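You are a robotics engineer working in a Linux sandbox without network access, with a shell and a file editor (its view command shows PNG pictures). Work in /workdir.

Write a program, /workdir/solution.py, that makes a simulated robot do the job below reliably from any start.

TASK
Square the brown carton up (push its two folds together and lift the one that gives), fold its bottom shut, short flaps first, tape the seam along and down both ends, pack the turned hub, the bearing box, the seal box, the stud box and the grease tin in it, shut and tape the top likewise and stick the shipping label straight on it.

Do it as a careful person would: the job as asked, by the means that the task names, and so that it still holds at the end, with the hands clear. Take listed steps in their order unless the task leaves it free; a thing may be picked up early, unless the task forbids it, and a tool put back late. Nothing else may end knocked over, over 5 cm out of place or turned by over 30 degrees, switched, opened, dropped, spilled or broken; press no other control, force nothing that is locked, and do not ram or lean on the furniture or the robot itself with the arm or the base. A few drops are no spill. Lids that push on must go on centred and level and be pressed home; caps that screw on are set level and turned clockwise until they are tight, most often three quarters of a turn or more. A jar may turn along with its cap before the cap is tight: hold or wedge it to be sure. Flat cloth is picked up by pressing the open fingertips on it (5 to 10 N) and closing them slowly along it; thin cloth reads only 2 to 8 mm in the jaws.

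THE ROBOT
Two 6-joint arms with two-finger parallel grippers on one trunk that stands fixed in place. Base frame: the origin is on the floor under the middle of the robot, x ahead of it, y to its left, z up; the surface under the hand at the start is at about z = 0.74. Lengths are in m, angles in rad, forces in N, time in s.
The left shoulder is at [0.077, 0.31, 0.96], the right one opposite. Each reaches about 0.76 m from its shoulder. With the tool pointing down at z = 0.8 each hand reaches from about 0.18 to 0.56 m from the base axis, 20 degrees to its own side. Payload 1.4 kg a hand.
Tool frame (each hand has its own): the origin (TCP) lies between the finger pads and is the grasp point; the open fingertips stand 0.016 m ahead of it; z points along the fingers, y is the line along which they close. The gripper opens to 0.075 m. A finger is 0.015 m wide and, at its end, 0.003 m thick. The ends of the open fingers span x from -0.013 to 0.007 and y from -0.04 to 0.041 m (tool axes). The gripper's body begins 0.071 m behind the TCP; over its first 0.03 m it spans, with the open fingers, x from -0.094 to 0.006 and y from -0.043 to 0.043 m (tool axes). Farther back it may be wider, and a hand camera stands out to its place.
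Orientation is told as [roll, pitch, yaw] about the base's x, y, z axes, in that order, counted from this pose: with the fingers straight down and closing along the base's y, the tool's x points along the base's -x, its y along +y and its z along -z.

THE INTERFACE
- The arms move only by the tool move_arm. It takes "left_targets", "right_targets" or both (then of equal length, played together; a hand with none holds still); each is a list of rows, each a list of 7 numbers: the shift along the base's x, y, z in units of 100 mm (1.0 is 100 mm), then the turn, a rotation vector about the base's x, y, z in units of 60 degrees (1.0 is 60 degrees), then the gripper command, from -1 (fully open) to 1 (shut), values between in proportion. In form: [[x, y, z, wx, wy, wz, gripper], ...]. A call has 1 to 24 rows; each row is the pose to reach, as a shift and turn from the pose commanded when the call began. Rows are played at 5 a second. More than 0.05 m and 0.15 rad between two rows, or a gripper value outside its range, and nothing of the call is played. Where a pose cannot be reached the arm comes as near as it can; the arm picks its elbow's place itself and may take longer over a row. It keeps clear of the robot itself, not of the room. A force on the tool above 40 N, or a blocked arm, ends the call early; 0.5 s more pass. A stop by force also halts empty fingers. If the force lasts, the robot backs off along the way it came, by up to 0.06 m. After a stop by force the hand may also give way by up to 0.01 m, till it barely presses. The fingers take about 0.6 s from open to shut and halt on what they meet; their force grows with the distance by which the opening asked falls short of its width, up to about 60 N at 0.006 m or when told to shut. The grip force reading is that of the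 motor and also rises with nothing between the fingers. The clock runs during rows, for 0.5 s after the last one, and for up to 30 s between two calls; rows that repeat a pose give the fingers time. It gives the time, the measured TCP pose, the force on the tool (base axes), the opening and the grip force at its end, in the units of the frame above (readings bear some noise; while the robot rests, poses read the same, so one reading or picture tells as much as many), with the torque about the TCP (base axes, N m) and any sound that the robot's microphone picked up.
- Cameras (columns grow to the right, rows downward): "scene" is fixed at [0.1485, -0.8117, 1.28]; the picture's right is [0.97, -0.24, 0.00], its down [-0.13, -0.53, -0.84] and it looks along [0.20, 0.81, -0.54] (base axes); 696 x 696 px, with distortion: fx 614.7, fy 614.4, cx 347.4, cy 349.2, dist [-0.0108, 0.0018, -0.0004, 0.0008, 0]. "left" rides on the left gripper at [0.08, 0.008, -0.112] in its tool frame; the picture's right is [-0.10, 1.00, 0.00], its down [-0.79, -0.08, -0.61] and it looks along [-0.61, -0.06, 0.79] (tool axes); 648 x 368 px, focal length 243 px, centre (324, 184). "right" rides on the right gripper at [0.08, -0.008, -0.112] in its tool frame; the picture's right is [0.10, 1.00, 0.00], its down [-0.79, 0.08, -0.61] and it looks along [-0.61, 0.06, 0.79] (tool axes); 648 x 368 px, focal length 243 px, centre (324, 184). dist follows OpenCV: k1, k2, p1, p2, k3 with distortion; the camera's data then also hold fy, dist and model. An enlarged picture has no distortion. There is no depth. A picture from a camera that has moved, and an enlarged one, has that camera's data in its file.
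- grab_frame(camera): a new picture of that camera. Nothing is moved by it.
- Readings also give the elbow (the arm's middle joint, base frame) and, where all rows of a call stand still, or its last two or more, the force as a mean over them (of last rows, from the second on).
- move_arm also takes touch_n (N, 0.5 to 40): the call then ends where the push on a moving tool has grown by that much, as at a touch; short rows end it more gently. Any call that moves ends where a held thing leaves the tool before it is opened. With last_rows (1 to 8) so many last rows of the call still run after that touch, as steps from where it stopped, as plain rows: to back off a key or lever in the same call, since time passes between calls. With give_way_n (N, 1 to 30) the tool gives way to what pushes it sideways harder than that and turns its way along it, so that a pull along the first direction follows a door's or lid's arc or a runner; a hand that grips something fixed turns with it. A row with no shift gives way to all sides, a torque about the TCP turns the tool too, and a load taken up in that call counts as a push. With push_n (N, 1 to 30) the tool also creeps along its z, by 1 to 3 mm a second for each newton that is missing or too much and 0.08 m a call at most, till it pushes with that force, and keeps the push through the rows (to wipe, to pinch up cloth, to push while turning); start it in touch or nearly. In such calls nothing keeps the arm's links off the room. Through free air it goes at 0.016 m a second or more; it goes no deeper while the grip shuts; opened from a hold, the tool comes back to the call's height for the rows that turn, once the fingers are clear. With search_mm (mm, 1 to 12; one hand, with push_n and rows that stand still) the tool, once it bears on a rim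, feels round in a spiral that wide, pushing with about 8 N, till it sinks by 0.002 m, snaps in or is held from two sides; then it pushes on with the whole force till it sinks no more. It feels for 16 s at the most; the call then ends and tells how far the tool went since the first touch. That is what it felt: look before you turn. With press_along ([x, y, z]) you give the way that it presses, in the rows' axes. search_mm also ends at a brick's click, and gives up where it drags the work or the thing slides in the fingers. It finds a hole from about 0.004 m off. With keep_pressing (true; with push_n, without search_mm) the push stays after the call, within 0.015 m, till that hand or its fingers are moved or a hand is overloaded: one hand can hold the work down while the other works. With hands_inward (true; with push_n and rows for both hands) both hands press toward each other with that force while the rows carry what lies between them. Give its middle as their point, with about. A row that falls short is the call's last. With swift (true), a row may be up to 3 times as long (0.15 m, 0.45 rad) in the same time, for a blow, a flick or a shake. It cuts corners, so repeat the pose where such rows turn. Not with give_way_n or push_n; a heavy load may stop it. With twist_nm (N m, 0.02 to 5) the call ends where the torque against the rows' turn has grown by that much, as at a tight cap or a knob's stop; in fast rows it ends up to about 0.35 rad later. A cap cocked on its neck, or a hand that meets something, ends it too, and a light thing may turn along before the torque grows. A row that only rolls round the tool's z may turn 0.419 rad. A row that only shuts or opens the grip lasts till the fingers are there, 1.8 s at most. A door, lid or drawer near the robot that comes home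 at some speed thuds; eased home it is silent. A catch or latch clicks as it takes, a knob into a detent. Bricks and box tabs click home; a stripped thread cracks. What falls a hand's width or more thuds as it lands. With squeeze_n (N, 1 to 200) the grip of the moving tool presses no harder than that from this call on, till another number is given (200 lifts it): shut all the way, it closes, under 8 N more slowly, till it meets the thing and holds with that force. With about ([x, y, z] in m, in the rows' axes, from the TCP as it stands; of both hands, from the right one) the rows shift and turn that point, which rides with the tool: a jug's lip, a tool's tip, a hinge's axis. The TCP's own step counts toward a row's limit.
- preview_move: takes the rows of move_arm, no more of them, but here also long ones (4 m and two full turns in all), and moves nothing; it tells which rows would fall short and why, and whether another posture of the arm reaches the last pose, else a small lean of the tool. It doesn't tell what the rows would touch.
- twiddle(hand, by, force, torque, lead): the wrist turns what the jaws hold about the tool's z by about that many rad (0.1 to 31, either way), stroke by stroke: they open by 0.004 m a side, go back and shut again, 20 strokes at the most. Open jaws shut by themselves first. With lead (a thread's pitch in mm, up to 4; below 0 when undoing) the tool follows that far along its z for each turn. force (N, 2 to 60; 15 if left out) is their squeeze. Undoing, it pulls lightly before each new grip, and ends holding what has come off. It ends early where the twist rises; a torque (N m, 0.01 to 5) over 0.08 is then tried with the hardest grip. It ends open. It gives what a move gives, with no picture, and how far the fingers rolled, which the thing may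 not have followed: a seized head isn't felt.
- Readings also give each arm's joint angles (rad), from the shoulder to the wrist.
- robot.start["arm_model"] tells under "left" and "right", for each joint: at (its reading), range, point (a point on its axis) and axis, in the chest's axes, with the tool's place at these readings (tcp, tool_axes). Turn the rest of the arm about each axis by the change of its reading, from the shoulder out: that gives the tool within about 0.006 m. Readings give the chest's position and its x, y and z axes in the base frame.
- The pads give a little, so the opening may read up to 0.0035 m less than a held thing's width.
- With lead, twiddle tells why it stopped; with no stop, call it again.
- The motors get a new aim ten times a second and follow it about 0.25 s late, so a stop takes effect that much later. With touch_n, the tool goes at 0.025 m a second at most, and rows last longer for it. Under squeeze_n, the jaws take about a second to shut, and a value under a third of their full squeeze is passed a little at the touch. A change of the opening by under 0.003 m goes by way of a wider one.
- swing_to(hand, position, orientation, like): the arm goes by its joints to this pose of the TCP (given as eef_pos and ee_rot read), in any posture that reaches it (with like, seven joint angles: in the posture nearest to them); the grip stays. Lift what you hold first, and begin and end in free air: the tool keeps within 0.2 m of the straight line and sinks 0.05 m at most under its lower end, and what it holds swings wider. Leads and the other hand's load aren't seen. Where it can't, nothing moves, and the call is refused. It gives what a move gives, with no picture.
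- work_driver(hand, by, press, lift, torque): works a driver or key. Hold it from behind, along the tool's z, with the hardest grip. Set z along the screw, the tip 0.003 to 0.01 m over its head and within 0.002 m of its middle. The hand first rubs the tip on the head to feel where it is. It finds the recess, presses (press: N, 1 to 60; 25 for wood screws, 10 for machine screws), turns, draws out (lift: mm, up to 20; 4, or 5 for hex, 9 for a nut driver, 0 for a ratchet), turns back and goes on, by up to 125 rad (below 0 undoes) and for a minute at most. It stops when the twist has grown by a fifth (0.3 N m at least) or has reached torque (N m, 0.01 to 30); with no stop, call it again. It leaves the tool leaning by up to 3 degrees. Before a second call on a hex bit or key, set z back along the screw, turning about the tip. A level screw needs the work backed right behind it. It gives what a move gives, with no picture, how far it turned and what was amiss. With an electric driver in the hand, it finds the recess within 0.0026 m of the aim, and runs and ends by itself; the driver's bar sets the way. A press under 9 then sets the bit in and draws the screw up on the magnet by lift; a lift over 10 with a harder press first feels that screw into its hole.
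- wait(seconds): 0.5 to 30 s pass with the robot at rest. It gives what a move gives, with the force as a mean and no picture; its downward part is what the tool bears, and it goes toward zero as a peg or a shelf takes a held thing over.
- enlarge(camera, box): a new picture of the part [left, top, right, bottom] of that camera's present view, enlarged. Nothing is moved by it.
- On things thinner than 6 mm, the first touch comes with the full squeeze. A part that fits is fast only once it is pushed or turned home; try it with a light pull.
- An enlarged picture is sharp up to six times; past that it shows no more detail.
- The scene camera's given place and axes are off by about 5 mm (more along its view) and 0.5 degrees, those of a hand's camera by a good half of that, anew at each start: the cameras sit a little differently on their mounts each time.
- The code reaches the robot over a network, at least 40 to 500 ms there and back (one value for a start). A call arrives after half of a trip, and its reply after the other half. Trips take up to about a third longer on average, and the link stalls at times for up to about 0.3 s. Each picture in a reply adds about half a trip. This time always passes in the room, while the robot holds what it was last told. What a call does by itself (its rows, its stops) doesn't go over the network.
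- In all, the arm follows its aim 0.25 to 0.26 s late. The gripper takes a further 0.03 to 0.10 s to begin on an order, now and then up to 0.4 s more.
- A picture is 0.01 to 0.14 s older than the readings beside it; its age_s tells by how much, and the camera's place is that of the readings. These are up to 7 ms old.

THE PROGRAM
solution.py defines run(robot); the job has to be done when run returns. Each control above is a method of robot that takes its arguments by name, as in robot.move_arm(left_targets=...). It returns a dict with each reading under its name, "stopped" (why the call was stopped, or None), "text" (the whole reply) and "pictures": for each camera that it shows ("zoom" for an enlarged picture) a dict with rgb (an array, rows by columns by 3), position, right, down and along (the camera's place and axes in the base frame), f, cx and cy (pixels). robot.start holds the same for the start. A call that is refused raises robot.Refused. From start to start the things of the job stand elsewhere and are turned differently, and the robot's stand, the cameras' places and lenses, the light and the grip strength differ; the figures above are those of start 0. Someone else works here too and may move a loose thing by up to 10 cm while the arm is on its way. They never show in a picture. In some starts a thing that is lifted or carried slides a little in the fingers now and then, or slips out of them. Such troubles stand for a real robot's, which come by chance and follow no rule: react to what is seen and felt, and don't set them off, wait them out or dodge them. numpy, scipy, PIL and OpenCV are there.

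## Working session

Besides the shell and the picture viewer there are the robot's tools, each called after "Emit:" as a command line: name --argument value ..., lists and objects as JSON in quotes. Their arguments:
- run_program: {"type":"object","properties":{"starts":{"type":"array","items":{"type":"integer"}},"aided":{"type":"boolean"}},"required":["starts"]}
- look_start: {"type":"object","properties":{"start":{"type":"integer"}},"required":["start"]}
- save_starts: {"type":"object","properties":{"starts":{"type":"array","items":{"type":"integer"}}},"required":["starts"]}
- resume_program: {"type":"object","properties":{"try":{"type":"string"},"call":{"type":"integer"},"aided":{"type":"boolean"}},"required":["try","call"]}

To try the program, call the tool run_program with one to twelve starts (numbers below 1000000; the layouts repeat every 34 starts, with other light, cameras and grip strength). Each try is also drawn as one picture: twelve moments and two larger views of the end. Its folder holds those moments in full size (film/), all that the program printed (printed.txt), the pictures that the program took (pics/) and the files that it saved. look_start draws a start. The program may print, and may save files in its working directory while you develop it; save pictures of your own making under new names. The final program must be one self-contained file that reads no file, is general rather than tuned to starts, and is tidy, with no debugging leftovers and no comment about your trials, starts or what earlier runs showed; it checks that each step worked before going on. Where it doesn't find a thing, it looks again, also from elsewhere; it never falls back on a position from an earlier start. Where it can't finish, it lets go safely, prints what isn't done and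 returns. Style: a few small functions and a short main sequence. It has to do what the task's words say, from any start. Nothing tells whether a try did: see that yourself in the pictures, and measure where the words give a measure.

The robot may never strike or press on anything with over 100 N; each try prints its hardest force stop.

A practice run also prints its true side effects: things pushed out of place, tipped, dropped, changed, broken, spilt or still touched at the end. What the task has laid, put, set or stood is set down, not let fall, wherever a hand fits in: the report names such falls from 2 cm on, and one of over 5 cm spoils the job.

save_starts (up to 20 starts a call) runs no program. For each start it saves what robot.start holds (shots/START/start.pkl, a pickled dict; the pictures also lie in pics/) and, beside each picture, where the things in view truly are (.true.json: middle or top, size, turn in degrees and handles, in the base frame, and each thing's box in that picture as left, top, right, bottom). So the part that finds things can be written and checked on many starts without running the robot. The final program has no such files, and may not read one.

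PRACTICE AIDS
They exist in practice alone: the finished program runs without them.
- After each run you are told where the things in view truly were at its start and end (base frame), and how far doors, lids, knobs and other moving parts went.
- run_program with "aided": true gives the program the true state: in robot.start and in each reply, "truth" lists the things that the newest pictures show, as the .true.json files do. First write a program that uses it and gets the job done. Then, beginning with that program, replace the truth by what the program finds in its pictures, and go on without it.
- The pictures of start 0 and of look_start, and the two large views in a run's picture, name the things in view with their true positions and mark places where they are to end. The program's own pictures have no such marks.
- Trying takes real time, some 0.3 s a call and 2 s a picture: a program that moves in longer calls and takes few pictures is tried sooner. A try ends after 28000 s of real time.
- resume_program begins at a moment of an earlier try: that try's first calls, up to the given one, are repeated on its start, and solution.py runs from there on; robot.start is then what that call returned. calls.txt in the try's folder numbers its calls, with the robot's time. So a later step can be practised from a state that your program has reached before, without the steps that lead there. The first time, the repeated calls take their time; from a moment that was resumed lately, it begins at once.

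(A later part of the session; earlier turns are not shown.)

```bash
cd /workdir && cat dev/goods.py dev/see.py
```

```text
Berth = namedtuple('Berth', 'u v z way lean tilt')
BERTHS = {'turned hub': Berth(0, -0.025, 0.003, 180, 0, 0), 'bearing box': Berth(0.06, 0.006, 0.006, 0, 30, 7),
          'seal box': Berth(-0.06, 0.006, 0.006, 180, 30, 7), 'stud box': Berth(0, 0.037, 0.005, 180, 0, 16),
          'grease tin': Berth(0.002, 0.027, 0.034, 180, 0, 7)}
WEIGHTS = {'turned hub': 1.8, 'bearing box': 1.2, 'seal box': 0.7, 'stud box': 1.2, 'grease tin': 0.7}
LEANS, SKEWS = (0, 20, 35, 46, 52), (0, 15, -15, 30, -30)


def girth(name):
    return 0.037 if name == 'turned hub' else GOODS[name][1]


def grip_aim(name, spot, lean, up=0.0, slack=0.03):
    """The aim for a hand round a good; the jaws close across the spot's heading. What goes to the carton's ends juts out ahead."""
    faced, back = facing(spot.heading, lean), 0.0005 * min(lean, BERTHS[name].lean)
    return Aim(spot(-back, 0, up + (0.0345 if name == 'turned hub' else 0.024)) + faced @ FINGERTIP, faced, jaws(girth(name) + slack))


def hover_aim(name, spot, lean):
    """The aim for a hand whose camera has the good in view."""
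    return grip_aim(name, spot.moved(-0.06 * sincos(lean)[0]), lean, 0.07)


def holds(name, spot, skews=(0,)):
    """The spot with all headings at which a hand can close on the good."""
    ways = range(0, 360, 20 if name in ROUND else 180 if name == 'stud box' else 90)
    return [spot.moved(degrees=way + skew) for skew in (skews[:1] if name in ROUND else skews) for way in ways]


def handy(rig, arm, name, spots, lean):
    """Of these spots, the first at which an arm can easily hold a good; and that ease."""
    near, loose = rig.others([name]), rig.others([name, 'table'])

    def eases(spot):
        low = grip_aim(name, spot, lean)
        yield from (rig.ease(arm, aim, near) for aim in (low, grip_aim(name, spot, lean, 0.07)))
        yield 10 * gap(arm.balls(arm.solve(*arm.tool(low))[0], low.grip)[-2:], loose)
        yield rig.ease(arm, hover_aim(name, spot, lean), near)
        yield rig.apart(*(low if each is arm else parked(each) for each in rig.arms)) - 0.65
    return best_of(spots, eases, 0.1)


def taking(rig, arm, name, leans, place=None, skews=SKEWS):
    """The easiest hold and lean with which an arm can take a good where it stands, or at a place; and that ease."""
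    def eases(way):
        yield min(handy(rig, arm, name, [way[0]], way[1])[1], 0.1) - 0.0015 * way[2]
    skews = skews[:1 if name in ROUND else 5 if name == 'stud box' else 3]
    ways = [(spot, lean, abs(skew)) for skew in skews for lean in leans for spot in holds(name, place or rig.goods[name], (skew,))]
    (spot, lean, _), ease = best_of(ways, eases, 0.1)
    return spot, lean, ease


def free_spots(rig, name, favoured, taboo=()):
    """Places for a good, well apart from all else, the nearest to a favoured one first."""
    places = within(table_places(0.02), rig.low + 0.042, rig.high - (0.045, 0.05))
    blocks = rig.others((name, 'table', 'leaflet'))
    places = [at for at in places if gap(np.r_[at, 0.058][None], blocks) > 0 and (not taboo or gap(np.r_[at, 0.046][None], taboo) > 0)]
    return [Spot(at, 0) for at in sorted(places, key=lambda at: np.linalg.norm(at[:2] - favoured))]


def approach_good(rig, arm, name, aim):
    """Bring a hand over a good and make sure that it still stands where it stood."""
    before, other = rig.goods[name], rig.arms[arm is rig.left]
    rig.arrive({other: parked(other), arm: aim}, name, lambda: np.linalg.norm(see_good(rig, name, before, arm).at - before.at) > 0.02)
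    return rig.goods[name]


def take_good(rig, arm, name, spot, lean):
    now = approach_good(rig, arm, name, hover_aim(name, spot, lean))
    spot = min(holds(name, now if name not in ROUND else Spot(now.at, spot.heading), SKEWS), key=spot.off)
    for up in (0.03, 0.0):
        rig.follow({arm: [grip_aim(name, spot, lean, up)]}, speed=0.1)
        rig.settle(arm, within=0.002)
    rig.go(arm, grip=SHUT, hold=3)
    log('grip', name, arm.width)  # DEV
    if not -0.008 < arm.width - girth(name) < (0.016 if name == 'stud box' else 0.006):
        raise Upset(f'the {name} is not in the hand')
    arm.work_with(FINGERTIP, (WEIGHTS[name], np.zeros(3)), (0, 0, 0.005, 0.035))
    rig.carried = name, spot, lean
    del rig.blocks[name]
    rig.shift(arm, 0.07 * Z, speed=0.12)
    log('grip sag', (arm.at - arm.aim.at) * 1000)  # DEV


def lower_good(rig, arm, aim, over):
    """Lower the held good by aims that are given for a height and a slack of the jaws; tells whether it got right down."""
    shut = lambda up: aim(up, 0)._replace(grip=SHUT)
    for up in (over, 0.012):
        rig.follow({arm: [shut(up)]}, speed=0.1)
        rig.settle(arm, within=0.002, tries=3 if up > 0.03 else 1)
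    rig.follow({arm: [shut(0.004), shut(-0.003)]}, speed=0.04, hold=1)
    log('down', (arm.at - shut(0).at) * 1000)  # DEV
    return arm.at[2] < shut(0).at[2] + 0.007


def release_good(rig, arm, aim, away):
    arm.work_with(FINGERTIP)
    rig.follow({arm: [aim(0, 0)._replace(grip=SHUT)]})
    rig.follow({arm: [aim(0, 0.013)]}, hold=2)
    rig.follow({arm: [aim(0.035, 0.013), away]}, speed=0.1)


def set_down(rig, arm, place=None):
    """Set the held good down on a place, or else where it was taken."""
    name, taken, lean = rig.carried
    place = place or taken
    rig.travel({arm: grip_aim(name, place, lean, 0.07)._replace(grip=SHUT)})
    aim = lambda up, slack: grip_aim(name, place, lean, up, slack)
    lower_good(rig, arm, aim, 0.04)
    release_good(rig, arm, aim, hover_aim(name, place, lean))
    see_good(rig, name, place, arm)


def slide_way(rig, name):
    """With which arm, held how, and to where a good can best be slid; and how easy that is."""
    spot, top, near = rig.goods[name], GOODS[name][2] * Z, rig.others([name])

    def eases(way):
        arm, faced, goal = way
        yield 10 * min(*(goal.at[:2] - rig.low), *(rig.high - goal.at[:2])) - 0.3
        yield 10 * clearance([spot.toward(goal, share).block(GOODS[name]) for share in (0.5, 1)], rig.others((name, 'table'))) - 0.02
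        yield from (rig.ease(arm, Aim(at + top, faced, SHUT), near) for at in (spot.at, spot.at + 0.04 * Z, goal.at))
        if goal not in taken:
            taken[goal] = max(taking(rig, taker, name, LEANS, goal)[2] for taker in rig.arms)
        yield taken[goal]
    goals, taken = [Spot(spot.at + far * turn(Z, way) @ X, spot.heading) for far in (0.05, 0.08, 0.11) for way in range(90, 271, 30)], {}
    return best_of([(arm, facing(heading(spot.at - arm.shoulder) + off, *style), goal) for goal in goals for arm in rig.arms for off in (0, -25, 25)
                    for style in ((25, 0), (40, 0), (50, 0), (50, -90), (50, 90), (65, -90), (65, 90))], eases, 0.07)


def slide_good(rig, name):
    """Slide a good that no hand can close on to a better place, under a fingertip."""
    (arm, faced, goal), ease = slide_way(rig, name)
    log('move slide', arm.name, name, goal.at, np.degrees(np.arccos(-faced[2, 2])).round(), round(ease, 2))  # DEV
    if ease < 0:
        raise Stuck(f'the {name} is out of reach')
    on = lambda spot, up, push=np.zeros(3): Aim(spot(0, 0, GOODS[name][2] + up), faced, SHUT, push)
    spot = approach_good(rig, arm, name, on(rig.goods[name], 0.04))
    rig.follow({arm: [on(spot, 0.012)]}, speed=0.1)
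    rig.settle(arm)
    pull = 2 * unit(goal.at - spot.at) - 5 * Z
    rig.follow({arm: [on(spot, 0, -5 * Z)]}, speed=0.05, hold=1)
    rig.follow({arm: [on(spot, 0, pull), on(goal, 0, pull)]}, speed=0.05, hold=1)
    shot(rig, 'slid', goal.at, .25)  # DEV
    rig.follow({arm: [on(goal, 0, -5 * Z), on(goal, 0.003), on(goal, 0.06)]}, speed=0.05)
    see_good(rig, name, goal, arm)


def move_good(rig, arm, name, targets):
    """Have an arm take a good to the first of some spots that it reaches well; tells whether it could."""
    def eases(lean):
        yield taking(rig, arm, name, [lean])[2]
        yield handy(rig, arm, name, places, lean)[1]
    places = [spot for target in targets for spot in holds(name, target)]
    lean, ease = best_of(LEANS, eases, 0.1)
    log('move', arm.name, name, lean, round(ease, 2))  # DEV
    if ease > 0.02:
        place = handy(rig, arm, name, places, lean)[0]
        take_good(rig, arm, name, *taking(rig, arm, name, [lean])[:2])
        set_down(rig, arm, place)
    return ease > 0.02


def put_aside(rig, name, zones):
    return move_good(rig, rig.left, name, free_spots(rig, name, (0.36, 0.2), zones)[:25])


def relay_spots(rig, arm, name, leans):
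    """A few spots at which an arm could take a good with ease."""
    spots = []
    for free in free_spots(rig, name, (rig.low[0] + 0.08, 0.02)):
        way, far = heading(free.at - arm.shoulder), np.linalg.norm((free.at - arm.shoulder)[:2])
        found = [handy(rig, arm, name, [free.moved(degrees=way + by) for by in (0, 30, -30, 60, -60, 90, -90)], lean)
                 for lean in leans if far < 0.48 + 0.0033 * lean]
        spots += [spot for spot, ease in found if ease > 0.07][:1]
        if len(spots) > 7:
            break
    return spots


def clear_relay(rig, name, leans):
    """Move another good off the place where the left hand would put one for the right; tells whether it could."""
    with rig.ignoring(GOODS):
        spots = [spot for spot in relay_spots(rig, rig.right, name, leans) if spot.at[1] > rig.carton.spot.at[1]]
    zones = [spot.block((0.13, 0.13, 0.1)) for spot in spots[:1]]
    crowd = [each for each in rig.goods if each != name and zones and clearance([rig.blocks[each]], zones) < 0]
    return any(put_aside(rig, each, zones) for each in crowd)


def hand_over(rig, arm, name, leans):
    """Tells whether an arm can take a good with one of these leans; if not, the good is moved to or toward where it can."""
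    if taking(rig, arm, name, leans, None, SKEWS if len(leans) > 1 else SKEWS[:3])[2] > 0.04:
        return True
    other = rig.arms[arm is rig.left]
    brings = lambda mover, wanted: taking(rig, mover, name, LEANS)[2] > 0.02 and move_good(rig, mover, name, relay_spots(rig, arm, name, wanted))
    if not (brings(other, leans) or arm is rig.right and clear_relay(rig, name, leans) or brings(arm, leans) or brings(other, LEANS[:4])):
        slide_good(rig, name)
    return False


def berth_aim(carton, name, up, slack, aside=0.0):
    """The aim for a good over its berth; those at the ends are pushed up to the wall as they come down."""
    u, v, z, way, lean, tilt = BERTHS[name]
    spot = carton.spot.moved(u + aside, v, way).moved(np.interp(up, (0.004, 0.012), (0.02 * (lean > 0), 0)))
    tilted = turn(carton.spot.a, tilt)
    aim = grip_aim(name, spot, lean, 0, slack)
    rise = z + up + abs(sincos(tilt)[0]) * GOODS[name][1] / 2
    return Aim(spot(0, 0, rise) + tilted @ (aim.at - spot.at), tilted @ aim.R, aim.grip)


def pack_good(rig, name):
    R, lean = rig.right, BERTHS[name].lean
    for arm in rig.arms:
        if len(arm.held) and (arm, lean) != (R, rig.carried[2]):
            set_down(rig, arm)
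    if not len(R.held):
        until(rig, 'spread the short flaps', lambda: max(rig.carton.flaps[[1, 3]]) < -22, lambda: spread_short(rig), 3)
        bring(rig, rig.folding)
        if not hand_over(rig, R, name, [lean]):
            return
        take_good(rig, R, name, *taking(rig, R, name, [lean], None, SKEWS[:3])[:2])
    rig.travel({R: berth_aim(rig.carton, name, 0.19 - BERTHS[name].z, 0)._replace(grip=SHUT)})
    carton = see_carton(rig)
    park(rig, rig.left)
    for over, aside in ((0.15 - BERTHS[name].z, 0), (0.025, 0.009), (0.025, -0.009), (0.025, 0)):
        aim = lambda up, slack: berth_aim(carton, name, up, slack, aside)
        if lower_good(rig, R, aim, over):
            break
    release_good(rig, R, aim, aim(0.18 - BERTHS[name].z, 0.013))
    del rig.goods[name]
    rig.eyes.hand(R); log('shot', last_pic(), in_box(carton))  # DEV


def pack(rig):
    for name in BERTHS:
        until(rig, f'pack the {name}', lambda: name not in rig.goods, lambda: pack_good(rig, name), 8)


def stow(rig, zones):
    """Put the goods out of the zones in which the carton is to be worked, and within reach of the left hand."""
    L = rig.left

    def step(name):
        for arm in rig.arms:
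            if len(arm.held):
                set_down(rig, arm)
        if hand_over(rig, L, name, LEANS) and not put_aside(rig, name, zones):
            slide_good(rig, name)

    def clear(name):
        return name in rig.blocks and clearance([rig.blocks[name]], zones) > 0.002 and np.linalg.norm((rig.goods[name].at - L.shoulder)[:2]) < 0.665

    for name in sorted(GOODS, key=lambda name: rig.goods[name].at[0]):
        until(rig, f'move the {name} aside', lambda: clear(name), lambda: step(name), 6)


LOOKOUTS = (((0.30, 0.22, 0.99, -5, 0, 0), (0.28, -0.52, 0.98, -15, 0, 0)),
            ((0.42, 0.16, 0.95, -65, 15, 0), (0.38, -0.42, 0.95, 60, 15, 0)),
            ((0.33, 0.02, 0.95, -35, 15, 35), (0.32, -0.30, 0.93, 0, 25, -30)),
            ((0.30, 0.30, 1.00, 0, 10, 0), (0.32, -0.06, 0.97, 25, 5, -10)),
            ((0.38, 0.20, 1.00, -15, 30, 0), (0.36, -0.49, 1.00, -32, 30, 0)))


def look_round(rig, up=0.0):
    """Views of the whole table from several sides; a hand that holds something stays where it is."""
    views = []
    for poses in LOOKOUTS:
        free = {arm: Aim(vec(*pose[:3]) + up * Z, facing(*pose[3:]), OPEN) for arm, pose in zip(rig.arms, poses) if not len(arm.held)}
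        rig.travel(free)
        views += [rig.eyes.hand(arm) for arm in free]
    return views + [rig.eyes.fixed()]


def seek(rig, what, finder, at, arms):
    """What a finder makes of the views from here, or else of views from all round."""
    for up in (None, 0.06, 0.1):
        if up and any(arm.aim.push.any() for arm in rig.arms):
            raise Upset(f'the {what} is hidden')
        views = look_round(rig, up) if up else [rig.eyes.close_up(at)] + [rig.eyes.hand(arm) for arm in arms]
        if what != 'carton':
            if up:
                note_carton(rig, find_carton(views, [rig.carton], False) or rig.carton)
            for view in views:
                view.hide(cuboid(rig.blocks['carton']))
        found = finder(views)
        if found is not None:
            return found
    raise Stuck(f'the {what} is not to be seen')


def note_carton(rig, carton):
    rig.carton, rig.blocks['carton'] = carton, carton.hull()
    check_carton(rig)  # DEV
    return carton


def see_carton(rig, *guesses):
    guesses = guesses or (rig.carton,)
    middle, loose = guesses[0].spot(0, 0, guesses[0].middle), np.any([guess.flaps[:4] != rig.carton.flaps[:4] for guess in guesses], axis=0)
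    return note_carton(rig, seek(rig, 'carton', lambda views: find_carton(views, guesses, loose), middle, rig.arms))


def note_gun(rig, gun):
    rig.gun = gun
    rig.blocks.update(roll=gun.block((0.17, 0.125, 0.06), 0.068), handle=gun.block((0.14, 0.024, 0.046), -0.085, -0.017))
    check_spot(rig, 'red tape gun', gun)  # DEV
    return gun


def see_gun(rig, guess):
    def finder(views):
        views[1].doubt[2] = 0.009
        if len(views) > 3:
            return find_gun(views, table_places(0.02), range(-180, 180, 15))
        return find_gun(views, around(guess, 0.13, 0.015), guess.heading + np.arange(-45, 46, 15))
    return note_gun(rig, seek(rig, 'tape gun', finder, guess.at, [rig.right]))


def note_label(rig, label):
    rig.label = label
    rig.blocks.update(feeder=label.block((0.123, 0.126, 0.079), 0.036), label=label.block((0.034, 0.066, 0.079), -0.035))
    check_spot(rig, 'shipping label', label.moved(degrees=-90))  # DEV
    return label


def see_label(rig, guess):
    finder = lambda views: find_label(views, around(guess, 0.12, 0.012), guess.heading + np.arange(-30, 31, 15))
    return note_label(rig, seek(rig, 'label', finder, guess.at, [rig.left]))


def label_views(rig, at):
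    held, rig.left.held = rig.left.held, rig.left.held[:0]
    views = [rig.eyes.close_up(at, 0.3), rig.eyes.hand(rig.right)]
    rig.left.held = held
    return views


def see_held_label(rig, guess, z):
    """Where the label hangs over the table, as the left hand holds its near end at a height."""
    label, quality = fit_label(label_views(rig, guess(0, 0, z)), guess, z, 26, 8)
    log('note held label q%.2f' % quality, ((label.at - guess.at) @ guess.R * 1000).round(), round(label.heading - guess.heading, 1)); check_spot(rig, 'shipping label', label.moved(degrees=-90))  # DEV
    if quality < 0.25:
        rig.left.work_with(FINGERTIP)
        raise Upset('the label is not in the hand')
    return label


def see_laid_label(rig):
    guess, z = see_carton(rig).spot.moved(0, LABEL_BERTH), rig.carton.rim + 0.002
    label, quality = fit_label(label_views(rig, guess(0, 0, z)), guess, z, 0, 1)
    log('note laid label q%.2f' % quality, ((label.at - guess.at) @ guess.R * 1000).round(), round(label.heading - guess.heading, 1), TRUTH.get('shipping label'), TRUTH.get('brown carton', {}).get('yaw'))  # DEV
    if quality < 0.3:
        raise Stuck('the label is not to be seen on the carton')
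    return label


def note_good(rig, name, spot):
    rig.goods[name], rig.blocks[name] = spot, spot.block(GOODS[name])
    check_spot(rig, name, spot)  # DEV
    return spot


def open_places(rig, places, but=()):
    """Those of the places that lie on the free table and on no known thing."""
    return clear_of(within(places, rig.low + 0.015, rig.high - (0.045, 0.015)), rig.others(('table', 'label', *but)))


def see_good(rig, name, guess, arm):
    def finder(views):
        places = around(guess, 0.13, 0.008) if len(views) < 4 else table_places(0.012)
        return find_good(views, name, open_places(rig, places, [name]))
    return note_good(rig, name, seek(rig, name, finder, guess.at, [arm]))


def take_stock(rig, views):
    """Set the cameras and arms right by the flat carton's outline and find all things; tells whether all were found."""
    carton, found = find_flat(views)
    log('flat q %.2f' % found.quality)  # DEV
    if found.quality < 0.55:
        return False
    views = rig.eyes.learn(found.errors, views)
    rig.note(rig.reply)
    for arm in rig.arms:
        arm.reset(OPEN)
    gun = find_gun(views, table_places(0.02), range(-180, 180, 15))
    label = find_label(views, table_places(0.015), range(-45, 46, 15))
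    if gun is None or label is None:
        return False
    note_carton(rig, carton), note_gun(rig, gun), note_label(rig, label)
    rig.low, rig.high = free_table(views, carton.spot, [carton.hull(), label.block((0.15, 0.12, 0.07), 0.02)])
    rig.blocks['table'] = Block(vec(rig.low[0] + 0.4, 0, TABLE - 0.1), np.eye(3), vec(0.4, 1, 0.1))
    rig.blocks['leaflet'] = Block(vec(rig.high[0] + 0.145, 0, TABLE + 0.1), turn(Y, 20), vec(0.1, 1, 0.18))
    log('table', rig.low, rig.high)  # DEV
    for name in PAINT:
        spot = find_good(views, name, open_places(rig, table_places(0.012), [name]))
        if spot is None:
            return False
        note_good(rig, name, spot)
    return True


def survey(rig):
    first = [rig.eyes.view(rig.robot.start['pictures'][name], arm) for name, arm in (('scene', None), ('left', rig.left), ('right', rig.right))]
    if not (take_stock(rig, first + look_round(rig)) or any(take_stock(rig, look_round(rig, up)) for up in (0.0, 0.04))):
        raise Stuck('not all things of the job are to be seen')
```

```bash
cd /workdir && cat s.sh; cat dev/dbg.py; ls runs | grep 067
```

```text
#!/bin/bash
G=${G:-'^(=====|note|plan|gun (in|at))|leant|left the|reach|blocked|force'} V='^note [0-9]+ [0-9]+ r|^note tape \[' W=${W:-170} P=0 T=${T:-16} ./sum.sh "$@"


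# ---- development only ----
import os, time, json, pickle, glob
np.set_printoptions(precision=3, suppress=True, linewidth=200)
_log = open('trace.txt', 'a')
TRUTH, SEEN = {}, []
def log(*a):
    print(*a, file=_log, flush=True)
def _trace(self, arm, reply):
    extra = [k + ':' + str(reply[k])[:80] for k in reply if not k.startswith(('left_', 'right_', 'chest')) and k not in ('truth', 'pictures', 'text', 'time', 'stopped') and 'joints allow' not in k and 'stop' not in k]
    f = lambda v, k=1: ','.join('%d' % round(x * k) for x in v)
    log(arm.name[0].upper(), 't%.0f' % reply['time'], 'at', f(arm.at, 1000), 'e', f(arm.at - arm.aim.at, 1000),
        'd', f(np.degrees(rotvec(arm.R @ arm.aim.R.T))), 'F', f(arm.force), 'w%.1f' % (1000 * arm.width), 'c%d/%d' % (1000 * np.linalg.norm(arm.sent[0] - arm.p), np.degrees(np.linalg.norm(rotvec(arm.sent[1] @ arm.R.T)))), reply['stopped'] or '', *extra)
Rig.trace = _trace
def last_pic():
    return os.path.basename(max(glob.glob('pics/*.png') or ['p/0_-'], key=lambda f: (int(f.split('/')[1].split('_')[0]), f)))[:-4]
def start_no():
    return int(os.getcwd().rsplit('start', 1)[1].split('_')[0])
def wrap(d, p): return (d + p / 2) % p - p / 2
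class Spy:
    def __init__(self, robot): self.r, self.start, self.Refused, self.t = robot, robot.start, robot.Refused, robot.start['time']
    def __getattr__(self, name):
        def call(**k):
            r = getattr(self.r, name)(**k); self.t = r.get('time', self.t)
            if name in ('move_arm',): TRUTH.clear()
            for t in r.get('truth') or []: TRUTH[t['name'].replace('brown carton ', '')] = t
            return r
        return call
_view = Eyes.view
def _view2(self, picture, holder=None):
    with open('views.pkl', 'ab') as f:
        pickle.dump((last_pic(), {k: v for k, v in picture.items() if k != 'rgb'}, holder and holder.name, {k: v for k, v in RIG.reply.items() if k.startswith(('left_', 'right_', 'time'))}, self.errors, [a.held for a in self.arms], getattr(RIG, 'carton', None) and (RIG.carton.spot.at, RIG.carton.spot.heading, *RIG.carton[1:]), dict(TRUTH)), f)
    return _view(self, picture, holder)
Eyes.view = _view2
def nows():
    return ' '.join('%s=%d' % (''.join(w[0] for w in k.split()), round(v['now'])) for k, v in sorted(TRUTH.items()) if 'now' in v and abs(v['now']) > 2 and k not in ('back wall', 'right wall'))
def check_carton(rig):
    c, t = rig.carton, TRUTH.get('brown carton'); e = ''
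    if t:
        sn, co = sincos(c.wall)
        front = c.base(0, 0) if not c.standing else c.spot(-.075 * co, -.0735 * sn) if c.flaps[4] < 45 else c.spot(0, .0735)
        e = 'err %d,%d,%.0f' % (*((front - t['centre']) @ c.spot.R * 1000)[:2].round(), wrap(c.spot.heading - t['yaw'], 180)) + (' tilt %s' % t.get('tilt') if abs(wrap(t.get('tilt', 0), 90)) > 2 else '')
    log('##', last_pic()[:3], '%.3f,%.3f,%.0f w%.0f' % (*c.spot.at[:2], c.spot.heading, c.wall), c.flaps[:4].round().astype(int), e, nows())
def check_spot(rig, name, s):
    t = TRUTH.get(name)
    log('#', name[:8], '%.3f,%.3f,%.0f' % (*s.at[:2], s.heading), 'err %d,%d,%.0f' % (*((s.at - t['centre']) * 1000)[:2].round(), wrap(s.heading - t['yaw'], 1 if name in ROUND else 90)) if t else '')
def true_pitch(axes):
    g = TRUTH.get('red tape gun')
    if g:
        v = (np.array(g['centre']) - g['handles'][0]) @ axes
        return 'T%.1f' % -np.degrees(np.arctan2(v[2], v[0]))
def in_box(c):
    w = [np.array(TRUTH[k]['centre']) for k in ('left wall', 'right wall') if k in TRUTH]; t = TRUTH.get('brown carton')
    mid = np.mean(w, axis=0) if len(w) == 2 else t['centre'] - .0785 * c.spot.n if t else c.spot.at
    return str(len(w)) + ' ' + ' '.join('%s %d,%d,%d t%d' % (k[:3], *((TRUTH[k]['centre'] - mid) @ c.spot.R * 1000)[:2].round(), 1000 * (TRUTH[k]['centre'][2] - TABLE), TRUTH[k]['tilt']) for k in BERTHS if k in TRUTH and np.linalg.norm(TRUTH[k]['centre'] - mid) < .12)
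def shot(rig, tag, p, size=.45):
    rig.eyes.close_up(p, size); log('shot', last_pic()[:3], tag, nows())
def freeze(v):
    return ('Spot', v.at, v.heading) if isinstance(v, Spot) else (type(v).__name__, *map(freeze, v)) if isinstance(v, tuple) and hasattr(v, '_fields') else {k: freeze(x) for k, x in v.items()} if isinstance(v, dict) else ('T', *map(freeze, v)) if isinstance(v, tuple) else ('v', v)
def thaw(v):
    return {k: thaw(x) for k, x in v.items()} if isinstance(v, dict) else v[1] if v[0] == 'v' else Spot(*v[1:]) if v[0] == 'Spot' else tuple(map(thaw, v[1:])) if v[0] == 'T' else globals()[v[0]](*map(thaw, v[1:]))
def checkpoint(rig, k, name):
    rig.note(rig.robot.wait(seconds=0.5))
    state = {n: freeze(v) for n, v in vars(rig).items() if n not in ('robot', 'left', 'right', 'arms', 'reply', 'eyes')}
    pickle.dump((name, state, rig.eyes.errors, [{n: freeze(v) for n, v in vars(a).items()} for a in rig.arms], rig.start0), open('/workdir/ckpt/%d_%.2f.pkl' % (start_no(), rig.robot.t), 'wb'))
    log('=====', name, 't=%.2f' % rig.robot.t, 'cpu %.0f' % time.process_time(), time.strftime('%T'))
def resumed(robot):
    global RIG
    s = robot.start
    if s['time'] < 1:
        RIG = Rig(Spy(robot)); RIG.start0 = {k: v for k, v in s.items() if k != 'truth'}
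        pickle.dump(RIG.start0, open('start.pkl', 'wb'))
        return RIG, None
    f = min(glob.glob('/workdir/ckpt/%d_*.pkl' % start_no()), key=lambda f: abs(float(f.split('_')[-1][:-4]) - s['time']))
    name, state, errors, arms, start0 = pickle.load(open(f, 'rb')); log('resume', f, name, s['time'])
    spy = Spy(robot); spy.start = start0; pickle.dump(start0, open('start.pkl', 'wb'))
    RIG = rig = Rig(spy); rig.eyes.learn(errors, [])
    for n, v in state.items(): setattr(rig, n, thaw(v))
    for a, d in zip(rig.arms, arms): vars(a).update({n: thaw(v) for n, v in d.items()})
    rig.note(s)
    return rig, name
def run_steps(robot, steps):
    rig, name = resumed(robot)
    names = [n for n, _ in steps]
    for k, (n, step) in list(enumerate(steps))[names.index(name) if name else 0:]:
        if k and n != name: checkpoint(rig, k, n)
        try: step(rig)
        except Exception as e:
            import traceback; log('note FAIL', n, repr(e), [(f.name, f.lineno) for f in traceback.extract_tb(e.__traceback__)][2:]); print('FAIL', n, repr(e)[:100]); let_go(rig); return
    checkpoint(rig, 99, 'end')
067_start206
067_start208
067_start210
067_start220
067_start221
067_start230
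067_start231
067_start233
067_start234
067_start235
067_start236
067_start237
```

```bash
cd /workdir && for s in 231 220 208; do echo "== $s"; grep -v -E '^\s*[0-9.]+ (L|R|left|right) ' runs/067_start$s/trace.txt | cut -c1-220 | tail -n 45; done
```

```text
== 231
## 349 0.421,-0.169,-53 w65 [-5 -4 -2 -4] err -3,4,0 lw=65
carry [(0, 65, 0), (86.22452095044746, 50, -45)] 0.15
R t479 at 508,-282,866 e 2,-2,4 d 0,0,0 F 4,-1,0 w0.3 c6/3 
L t481 at 338,-57,860 e 3,0,-1 d 0,0,0 F 0,0,0 w60.2 c4/1 
carton q 0.80
## 354 0.421,-0.170,-52 w66 [-5 -4 -4 -4] err -1,3,1 lw=65
L t483 at 346,-72,862 e 2,-1,0 d 0,0,0 F -1,2,1 w60.2 c3/1 
R t483 at 497,-269,860 e -1,-1,-1 d 1,0,0 F 2,-1,0 w0.3 c2/4 
L t484 at 345,-72,861 e 1,-1,0 d 0,0,0 F 0,1,1 w60.2 c3/1 
R t484 at 498,-268,862 e 0,0,1 d 0,0,0 F 1,0,0 w0.3 c3/4 
L t485 at 343,-71,859 e -1,0,-2 d 0,0,0 F -1,0,-1 w60.2 c3/1 
L t486 at 344,-70,858 e 0,1,-3 d 0,0,0 F 0,-1,1 w60.2 c5/1 
L t488 at 352,-89,863 e -5,-2,1 d 0,1,-1 F -5,6,4 w60.0 c28/4 
R t488 at 490,-254,863 e 5,-1,2 d 0,-2,0 F 3,-5,1 w0.3 c28/3 
L t493 at 386,-82,884 e 4,-14,22 d -3,-3,-1 F 0,0,0 w60.0 c4/1 
R t493 at 429,-254,873 e -8,17,12 d 3,2,0 F 0,0,1 w0.3 c6/3 
shot 362 down lw=65 rbf=2
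L t496 at 374,-35,859 e 0,0,-3 d 0,1,0 F 0,-1,0 w60.0 c6/1 
R t496 at 448,-304,866 e 2,2,5 d 0,-1,0 F -3,2,1 w0.3 c8/3 
carton q 0.84
## 366 0.465,-0.170,-44 w64 [-5  1 -2 -3] err 1,3,1 lw=65
carry [(0, 65, 0), (75.38197928835763, 70, -45)] 0.10
R t502 at 567,-268,863 e 1,0,2 d 0,-1,0 F 2,-1,0 w0.3 c6/3 
L t506 at 366,-71,858 e 1,1,-3 d 0,0,0 F 0,0,1 w60.0 c4/1 
carton q 0.77
## 371 0.465,-0.167,-45 w64 [-5 -1 -2 -3] err -2,6,0 lw=65
L t508 at 378,-78,860 e 1,0,-1 d 0,0,0 F -1,1,0 w60.0 c3/1 
R t508 at 555,-256,860 e 0,-1,-2 d 1,0,0 F 3,-2,-1 w0.3 c5/4 
L t509 at 378,-79,860 e 1,0,-1 d 0,0,0 F 0,0,0 w60.0 c3/1 
R t509 at 555,-255,865 e 0,0,3 d 0,0,0 F 3,-3,-1 w0.3 c5/4 
R t510 at 554,-254,862 e 0,0,0 d 0,0,0 F 0,-1,-1 w0.3 c4/4 
L t512 at 386,-98,862 e -5,-5,0 d 0,1,-2 F -5,5,2 w60.2 c29/4 
R t512 at 545,-244,861 e 5,-4,-1 d -1,-2,0 F 5,-4,0 w0.3 c28/4 
L t517 at 388,-84,882 e 5,-15,20 d -3,-3,-1 F 0,0,-1 w60.1 c3/1 
R t517 at 429,-258,870 e -8,14,9 d 2,3,1 F 1,0,1 w0.3 c9/3 
shot 378 down lw=70
L t520 at 377,-36,857 e 3,-1,-5 d 1,1,0 F 1,-1,-2 w60.1 c7/1 
R t520 at 447,-304,866 e 0,1,4 d 0,0,0 F -2,2,0 w0.3 c10/3 
carton q 0.84
## 382 0.495,-0.152,-28 w69 [-7  1 -4 -5] err -1,5,0 lw=70
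note FAIL short Stuck('could not move the carton') [('until', 1268), ('<lambda>', 1586), ('fold_short', 1512), ('bring', 1459), ('until', 1273)]
L t523 at 369,-3,940 e 2,-1,-4 d 0,0,0 F -2,1,-2 w60.1 c5/1 
R t526 at 438,-340,952 e 0,0,2 d 1,0,0 F 1,-2,0 w0.3 c8/4 
L t529 at 364,358,1015 e 4,-2,-5 d 0,0,0 F 1,0,0 w74.7 c8/0 
R t532 at 361,-360,1021 e 1,0,1 d 0,0,0 F 2,-1,2 w74.6 c5/2 
== 220
R t474 at 592,-248,865 e 0,-3,3 d 0,0,-1 F 3,-2,0 w0.0 c6/4 
L t475 at 372,-73,862 e 3,2,0 d 0,0,0 F -1,2,1 w0.0 c8/1 
carton q 0.72
## 301 0.480,-0.161,-38 w65 [-4  0  0 -1] err 1,5,-1 lw=66
L t478 at 384,-83,861 e 4,1,0 d 0,0,0 F -2,2,0 w0.0 c8/1 
R t478 at 578,-239,859 e 0,-2,-3 d 0,0,0 F 3,-1,-1 w0.0 c2/5 
L t480 at 381,-85,861 e 1,-1,0 d 0,0,0 F 0,0,0 w0.0 c8/1 
R t480 at 578,-238,860 e -1,-1,-2 d 0,0,0 F -1,0,0 w0.0 c3/5 
R t481 at 579,-236,862 e 1,0,0 d 0,0,0 F 2,-2,0 w0.0 c2/5 
L t483 at 401,-99,868 e 4,-3,7 d -1,-2,0 F -1,2,0 w0.0 c26/5 
R t483 at 556,-215,864 e -7,10,2 d 1,1,1 F 3,-2,-1 w0.0 c17/3 
L t488 at 384,-89,879 e 1,-20,18 d -4,-2,-2 F 1,0,0 w0.0 c11/2 
R t488 at 428,-254,866 e -9,18,4 d 3,3,1 F 0,1,-1 w0.0 c2/4 
shot 307 down lw=66
L t491 at 373,-36,857 e -1,-1,-5 d 1,0,0 F 1,-2,0 w0.0 c10/2 
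R t491 at 447,-303,866 e 0,2,4 d -1,-1,0 F 0,1,1 w0.0 c6/4 
carton q 0.75
## 311 0.477,-0.162,-40 w66 [-4  6  2 -1] err 1,7,-0 lw=66
carry [(0, 65, 0), (77.45804048373832, 70, -45)] 0.05
R t499 at 584,-253,862 e 0,-1,1 d 1,0,0 F -2,1,0 w0.0 c5/4 
L t501 at 371,-69,859 e 2,2,-3 d 0,0,0 F -1,1,1 w60.2 c10/1 
carton q 0.70
## 317 0.476,-0.162,-40 w66 [-4  2  2 -1] err 1,6,-0 lw=66
L t505 at 383,-81,862 e 2,0,0 d 0,0,0 F -1,0,1 w60.2 c7/1 
R t505 at 572,-244,860 e 0,-1,-2 d 1,0,0 F 5,-3,0 w0.0 c3/5 
L t506 at 382,-83,862 e 1,-2,1 d 0,0,0 F 2,-1,-1 w60.2 c5/1 
R t506 at 570,-244,860 e -1,0,-1 d 0,0,0 F 2,-1,1 w0.0 c3/5 
L t507 at 382,-80,859 e 1,2,-2 d 0,0,0 F -1,2,-2 w60.2 c8/1 
R t507 at 572,-244,866 e 1,-1,5 d 0,0,0 F -1,0,0 w0.0 c7/4 
L t508 at 381,-81,859 e -1,0,-2 d 0,0,0 F 1,0,0 w60.2 c9/1 
R t508 at 573,-244,865 e 2,-1,4 d 0,-1,0 F 1,-1,0 w0.0 c10/4 
L t510 at 397,-101,871 e 0,-7,10 d -2,-1,-1 F -2,1,0 w60.2 c21/4 
R t510 at 550,-222,860 e -7,8,-1 d 1,2,1 F 3,-2,0 w0.0 c13/2 
L t515 at 386,-82,882 e 3,-14,20 d -3,-3,-2 F 1,0,0 w60.2 c6/2 
R t515 at 430,-258,869 e -7,14,8 d 2,3,1 F 0,1,0 w0.0 c11/4 
shot 324 down lw=66
L t518 at 374,-34,856 e 0,1,-5 d 0,0,0 F 1,0,0 w60.2 c11/2 
R t518 at 447,-304,863 e 1,1,2 d 0,0,0 F -2,1,0 w0.0 c11/4 
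carton q 0.70
## 328 0.500,-0.142,-22 w65 [-2  2 -1 -2] err 2,6,1 lw=66
note FAIL short Stuck('could not move the carton') [('until', 1268), ('<lambda>', 1586), ('fold_short', 1512), ('bring', 1459), ('until', 1273)]
L t523 at 367,1,939 e 2,0,-4 d 1,0,0 F 0,0,-1 w60.2 c9/2 
R t526 at 439,-341,946 e 0,-1,-1 d 1,0,0 F 0,0,-1 w0.0 c5/4 
L t529 at 362,359,1016 e 2,-1,-4 d 0,0,-1 F 2,1,2 w75.1 c5/1 
R t532 at 360,-361,1020 e 0,-1,0 d 1,0,0 F 0,-1,0 w74.8 c2/3 
== 208
R t432 at 498,-336,865 e -1,-1,4 d 0,0,0 F -1,0,0 w0.1 c12/2 
L t436 at 317,-121,860 e 0,1,-2 d 0,0,0 F 0,-1,2 w59.7 c2/1 
carton q 0.71
## 326 0.409,-0.228,-50 w64 [ 1 -3 -3 -1] err 2,2,-1 lw=64
L t438 at 329,-132,861 e 1,0,-1 d 0,0,0 F -1,2,1 w59.7 c3/1 
R t438 at 488,-326,860 e -1,-2,-2 d 0,0,0 F 5,-2,0 w0.1 c12/2 
R t439 at 489,-323,862 e 0,1,0 d 0,0,0 F 3,-3,-1 w0.1 c11/2 
L t441 at 341,-154,867 e 0,-5,6 d -1,0,-1 F -1,1,-1 w59.7 c18/3 
R t441 at 468,-299,866 e -8,10,5 d 2,2,0 F 0,0,0 w0.1 c17/5 
L t445 at 367,-144,885 e 4,-15,23 d -4,-3,-1 F -1,0,1 w59.7 c5/2 
R t445 at 409,-313,874 e -8,19,13 d 4,3,0 F 0,0,0 w0.1 c10/2 
shot 331 down lw=70
L t448 at 354,-94,856 e 0,0,-5 d 0,1,0 F 1,-2,-1 w59.7 c2/1 
R t448 at 427,-364,866 e 1,1,5 d 0,-1,0 F -2,3,0 w0.1 c11/2 
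carton q 0.20
carton sought q 0.41
L t454 at 300,220,1049 e 0,0,-1 d 0,0,0 F -2,-1,-2 w74.5 c1/1 
R t458 at 283,-521,1040 e 3,-1,0 d 1,0,1 F 3,-1,1 w75.0 c13/3 
R t462 at 380,-421,1011 e 0,-1,1 d 0,0,0 F 0,-1,0 w75.0 c11/2 
L t464 at 420,162,1009 e 0,2,-1 d 0,0,0 F -3,1,-2 w74.5 c3/1 
R t469 at 320,-302,991 e 0,-2,1 d 0,-1,0 F 1,-2,2 w75.0 c9/3 
L t472 at 331,20,1005 e 1,0,-5 d 0,0,0 F -2,2,-2 w74.5 c4/1 
L t474 at 303,300,1059 e 3,0,-1 d 0,0,0 F 2,0,2 w74.5 c2/1 
R t477 at 317,-61,1030 e -3,-1,0 d 1,0,0 F -1,0,-2 w75.0 c6/3 
R t481 at 361,-490,1059 e 1,0,-1 d 0,0,0 F -2,1,-2 w75.0 c11/3 
L t482 at 379,201,1060 e -1,1,0 d 0,0,0 F -1,0,-1 w74.5 c3/1 
carton q 0.34
carton sought q 0.35
R t492 at 282,-523,1080 e 2,-3,0 d 0,-1,0 F 3,-1,1 w75.0 c15/3 
L t494 at 302,221,1087 e 2,1,-3 d 0,0,0 F 0,0,-1 w74.5 c3/1 
R t498 at 379,-422,1051 e -1,-2,1 d 0,0,0 F -2,1,-2 w75.0 c12/3 
L t500 at 421,162,1048 e 1,2,-2 d 0,0,1 F 3,-1,2 w74.5 c3/1 
R t504 at 320,-301,1031 e 0,-1,1 d 0,0,0 F 2,-1,2 w75.0 c8/3 
L t507 at 331,20,1048 e 1,0,-2 d 0,0,0 F 0,1,-2 w74.5 c1/1 
L t510 at 302,300,1099 e 2,0,-1 d 0,0,0 F 1,0,2 w74.5 c3/1 
R t512 at 320,-61,1070 e 0,-1,0 d 1,0,0 F -1,0,-2 w75.0 c7/3 
R t516 at 360,-490,1102 e 0,0,2 d 0,-1,0 F 2,0,2 w75.0 c13/4 
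L t517 at 379,200,1098 e -1,0,-2 d 0,0,0 F -1,0,-2 w74.5 c1/1 
carton q 0.36
carton sought q 0.37
note FAIL short Stuck('the carton is not to be seen') [('until', 1268), ('<lambda>', 1586), ('fold_short', 1512), ('bring', 1459), ('until', 1268), ('step', 1456), ('carry', 1450), ('see_carton', 1034), ('seek', 1022)]
L t527 at 379,200,1097 e 1,0,-1 d 0,0,0 F 1,0,1 w74.5 c1/1 
R t528 at 360,-491,1104 e 0,0,1 d 0,-1,0 F -1,-1,0 w75.0 c13/4 
L t530 at 360,361,1018 e 0,1,-2 d 0,0,0 F 1,0,2 w74.5 c4/1 
R t531 at 360,-362,1020 e 0,-2,0 d 1,0,0 F -1,0,-2 w75.0 c9/3 
```

```bash
cd /workdir && for s in 231 220 208 234 237; do echo "== $s"; awk '/===== square/{p=1} /===== long /{p=0} p' runs/067_start$s/trace.txt | grep -E '^(##|=====|note|carry|hook|fold|shot)' | cut -c1-150 | head -n 26; grep -m1 ^plan runs/067_start$s/trace.txt; done
```

```text
== 231
===== square t=238.70 cpu 27 01:13:56
## 198 0.495,-0.332,-78 w3 [ 1  0  2 -1] err -1,1,0 
## 211 0.449,-0.250,-79 w2 [ 0  0  0 -1] err -1,1,0 
hook 23.0 pin 28.0 -24.0 0 0.08
## 217 0.448,-0.251,-79 w2 [ 0  0  0 -1] err 0,0,0 
## 229 0.460,-0.251,-80 w2 [ 0  0  0 -1]  
shot 234 gape lw=33
## 239 0.459,-0.251,-80 w11 [ 0  0  0 -1] err 0,0,-0 lw=10
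hook 23.0 pin 34.0 -25.0 0.02 0.08
## 244 0.459,-0.251,-80 w11 [ 0  0  0 -1] err 0,1,-0 lw=10
## 257 0.471,-0.250,-84 w8 [-1  0  0 -1] err -3,1,0 lw=8
shot 261 max lw=135
## 268 0.464,-0.199,-84 w72 [-2 -1  0 -1] err -2,1,0 
===== stand t=351.70 cpu 32 01:15:50
carry [(0, 65, 60), (85.74783757387468, 50, -45)] 0.15
## 275 0.520,-0.194,-97 w69 [-1 -2 -2 -1] err -2,-1,0 lw=67
note turn the carton over the carton has been moved
## 281 0.521,-0.190,-97 w70 [-1 -2 -1 -1] err -4,0,0 lw=66
carry [(-85.98925875218194, 60, 0), (79.01074124781806, 60, -45)] 0.15
## 286 0.520,-0.195,-97 w69 [-1 -2  0 -1] err -1,-1,-0 lw=66
shot 292 down lw=56
## 296 0.413,-0.170,-75 w73 [-1 -3 -1  1] err -4,1,-0 lw=71
carry [(0, 65, 45), (89.77797911909971, 50, -45)] 0.15
## 301 0.412,-0.172,-75 w74 [-1 -3 -2  1] err 0,0,-0 lw=71
shot 308 down lw=64
## 312 0.450,-0.173,-41 w64 [ -4 -35  -3  -3] err 1,3,1 lw=64
plan 0.43,-0.17,-80 e0.07 | 0.41,-0.17,-75 e0.06 | 0.46,-0.20,-42 e0.06 |
== 220
===== square t=153.00 cpu 19 01:13:22
## 111 0.327,-0.281,-96 w3 [ 2  0 -1 -1] err 1,1,0 
## 125 0.425,-0.247,-90 w2 [ 2  1 -1  0] err 0,1,-1 
hook 38.0 pin 28.0 -15.0 0 0.08
## 130 0.423,-0.247,-89 w2 [ 3  1  0 -1] err 0,0,-0 
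## 145 0.433,-0.249,-91 w2 [ 3  2  0 -1]  
shot 150 gape lw=34
## 156 0.433,-0.247,-91 w12 [ 3  2 -2 -2] err -2,0,-0 lw=11
hook 38.0 pin 30.0 -16.0 0 0.08
## 161 0.433,-0.247,-91 w12 [ 3  2 -3 -3] err -1,1,-0 lw=11
## 172 0.445,-0.251,-94 w9 [ 2  2 -3 -3] err -2,1,-1 lw=9
shot 176 max 
## 183 0.451,-0.173,-93 w93 [ 0  0 -3 -3] err -2,3,-0 lw=91
===== stand t=273.80 cpu 24 01:15:11
carry [(-84.07845471996876, 60, 45), (80.92154528003124, 60, -45)] 0.15
## 190 0.452,-0.174,-93 w92 [-2 -1 -3 -2] err -3,4,-0 lw=91
shot 197 down lw=58
## 202 0.411,-0.169,-75 w72 [-3 -2 -1 -2] err -2,6,-0 lw=71
carry [(0, 55, 45), (89.79642432029101, 50, -45)] 0.15
## 207 0.410,-0.169,-76 w72 [-2 -3 -1 -2] err -2,5,-1 lw=71
shot 214 down ftf=6 lw=54
## 218 0.413,-0.162,-65 w76 [-3 -2 -1 -1] err -1,6,0 lw=74
carry [(0, 55, 45), (80.1502840801254, 60, -45)] 0.15
## 225 0.412,-0.162,-65 w76 [-2 -2 -1 -1] err -1,5,0 lw=74
shot 233 down lw=71
## 260 0.475,-0.173,-21 w71 [-1  1 -2  0] err 3,6,-0 lw=71
plan 0.43,-0.17,-90 e0.07 | 0.41,-0.17,-75 e0.06 | 0.46,-0.18,-42 e0.06 |
== 208
===== square t=195.30 cpu 40 01:14:29
## 157 0.481,-0.348,-86 w2 [ 1  1  0 -1] err 6,1,0 
## 170 0.390,-0.364,-109 w3 [ 1 -1  1  0] err 6,2,-0 
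hook 28.0 pin 24.0 -74.0 0 0.01
## 175 0.388,-0.365,-109 w4 [ 2 -1  0 -2] err 8,0,-0 
## 185 0.395,-0.365,-113 w3 [ 1 -1 -1 -1]  
shot 190 gape 
## 195 0.402,-0.343,-117 w4 [ 1 -1 -1 -2]  
## 201 0.405,-0.340,-117 w3 [ 2 -1 -1 -2] err 5,3,-0 
## 211 0.390,-0.354,-110 w3 [ 1 -1  1 -1] err 6,2,-0 
hook 23.0 pin 28.0 -75.0 0 0.05
## 217 0.387,-0.355,-110 w4 [ 2 -1  0 -2] err 9,0,-0 
## 229 0.401,-0.362,-112 w3 [ 1 -1 -1 -1]  
shot 233 gape lw=33
## 239 0.399,-0.363,-112 w12 [ 1 -1 -2 -2] err 9,1,-1 lw=10
hook 38.0 pin 30.0 -47.0 0 0.03
## 244 0.399,-0.363,-112 w12 [ 1 -1 -2 -3] err 9,2,-1 lw=10
## 252 0.409,-0.366,-113 w10 [ 1  0 -2 -2] err 5,2,-0 lw=9
shot 256 max 
## 263 0.435,-0.305,-113 w81 [ 1  0 -2 -2] err 3,2,-1 lw=80
===== stand t=343.10 cpu 48 01:17:04
carry [(-78.8492830188995, 60, 45), (71.1507169811005, 50, -90)] 0.15
## 270 0.437,-0.302,-113 w85 [ 1  0 -2 -2] err 4,2,-1 lw=80
shot 278 down lw=66
## 282 0.400,-0.230,-78 w71 [-1 -1 -2 -2] err 5,3,-0 lw=68
carry [(0, 65, 45), (73.34904974869217, 60, -45)] 0.15
plan 0.41,-0.29,-110 e-0.03 | 0.39,-0.23,-75 e0.06 | 0.44,-0.18,-42 e0.06 |
== 234
===== square t=64.00 cpu 15 01:11:10
## 051 0.451,-0.150,-90 w2 [ 0  0  0 -1] err 0,1,-0 
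## 064 0.434,-0.243,-90 w2 [ 1  0  0 -1] err 1,0,0 
hook 38.0 pin 28.0 -15.0 0 0.08
## 070 0.433,-0.244,-90 w2 [ 2  1  1 -1] err 2,0,0 
## 085 0.444,-0.246,-91 w2 [ 1  1  1 -2]  
shot 090 gape lw=33
## 096 0.443,-0.245,-91 w11 [ 1  1  0 -2] err 2,1,-0 lw=10
hook 38.0 pin 34.0 -16.0 0 0.08
## 101 0.443,-0.245,-91 w11 [ 1  1  0 -3] err 2,0,-0 lw=10
## 115 0.455,-0.247,-94 w9 [ 0  1  0 -2] err -1,1,0 lw=9
shot 119 max 
## 126 0.462,-0.187,-94 w79 [-2 -1 -1 -2] err -1,4,-1 lw=76
===== stand t=169.40 cpu 19 01:12:56
carry [(0, 65, 60), (80.61711551609531, 60, -45)] 0.15
## 134 0.463,-0.189,-93 w79 [ 0 -1 -2 -1] err 0,1,-0 lw=76
shot 142 down lw=93
## 147 0.415,-0.175,-75 w91 [-2 -4 -9 -4] err 2,3,-0 lw=92
===== short t=199.40 cpu 21 01:13:25
fold [((0, 55, 0), 0.06), ((-20, 35, 0), 0.06)]
## 153 0.415,-0.174,-75 w91 [-1 -2 -9 -5] err 2,3,-0 lw=92
shot 163 max lbf=152 lw=91 rbf=149
## 167 0.416,-0.175,-75 w91 [-1 90 -9 88] err 1,3,-0 lbf=92 lw=91 rbf=89
plan 0.43,-0.17,-90 e0.07 | 0.41,-0.17,-75 e0.06 | 0.46,-0.20,-42 e0.06 |
== 237
===== square t=134.50 cpu 20 01:12:56
## 099 0.534,-0.165,-95 w2 [1 0 1 0] err 5,2,0 
## 111 0.440,-0.242,-89 w2 [1 0 0 0] err 5,0,-1 
hook 28.0 pin 28.0 -14.0 0 0.08
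## 117 0.440,-0.242,-89 w2 [2 0 1 0] err 5,0,-1 
## 130 0.451,-0.246,-90 w2 [ 2  0  1 -1]  
shot 135 gape lw=33
## 140 0.451,-0.245,-90 w11 [ 1  1  0 -2] err 5,0,0 lw=11
hook 28.0 pin 38.0 -15.0 0 0.08
## 146 0.451,-0.245,-90 w11 [ 1  0  0 -2] err 5,0,0 lw=11
## 155 0.460,-0.247,-93 w7 [ 1  0  0 -2] err 5,1,0 lw=7
shot 159 max 
## 166 0.464,-0.195,-93 w73 [-1 -1  0 -1] err 5,2,-0 lw=72
===== stand t=245.40 cpu 25 01:14:36
carry [(0, 65, 60), (80.92312854595377, 60, -45)] 0.15
## 174 0.504,-0.191,-107 w74 [ 0  0 -1  0] err 6,2,-1 lw=72
note turn the carton over the carton has been moved
## 179 0.504,-0.192,-107 w73 [ 1  0 -2  0] err 6,3,-1 lw=72
carry [(0, 65, 75), (74.0940787663769, 60, -45)] 0.15
## 185 0.503,-0.191,-107 w74 [ 1  0 -2  0] err 5,2,-1 lw=72
shot 194 down lw=89
## 198 0.420,-0.172,-74 w89 [-1 -3 -4 -1] err 4,2,0 lw=89
===== short t=294.20 cpu 29 01:15:28
fold [((0, 55, 0), 0.06), ((-30, 55, 0), 0.06)]
## 204 0.420,-0.173,-73 w89 [-1 -2 -4 -1] err 6,2,1 lw=89
shot 210 max lbf=152 lw=88 rbf=148
plan 0.43,-0.17,-90 e0.07 | 0.41,-0.17,-75 e0.06 | 0.46,-0.16,-42 e0.06 |
```

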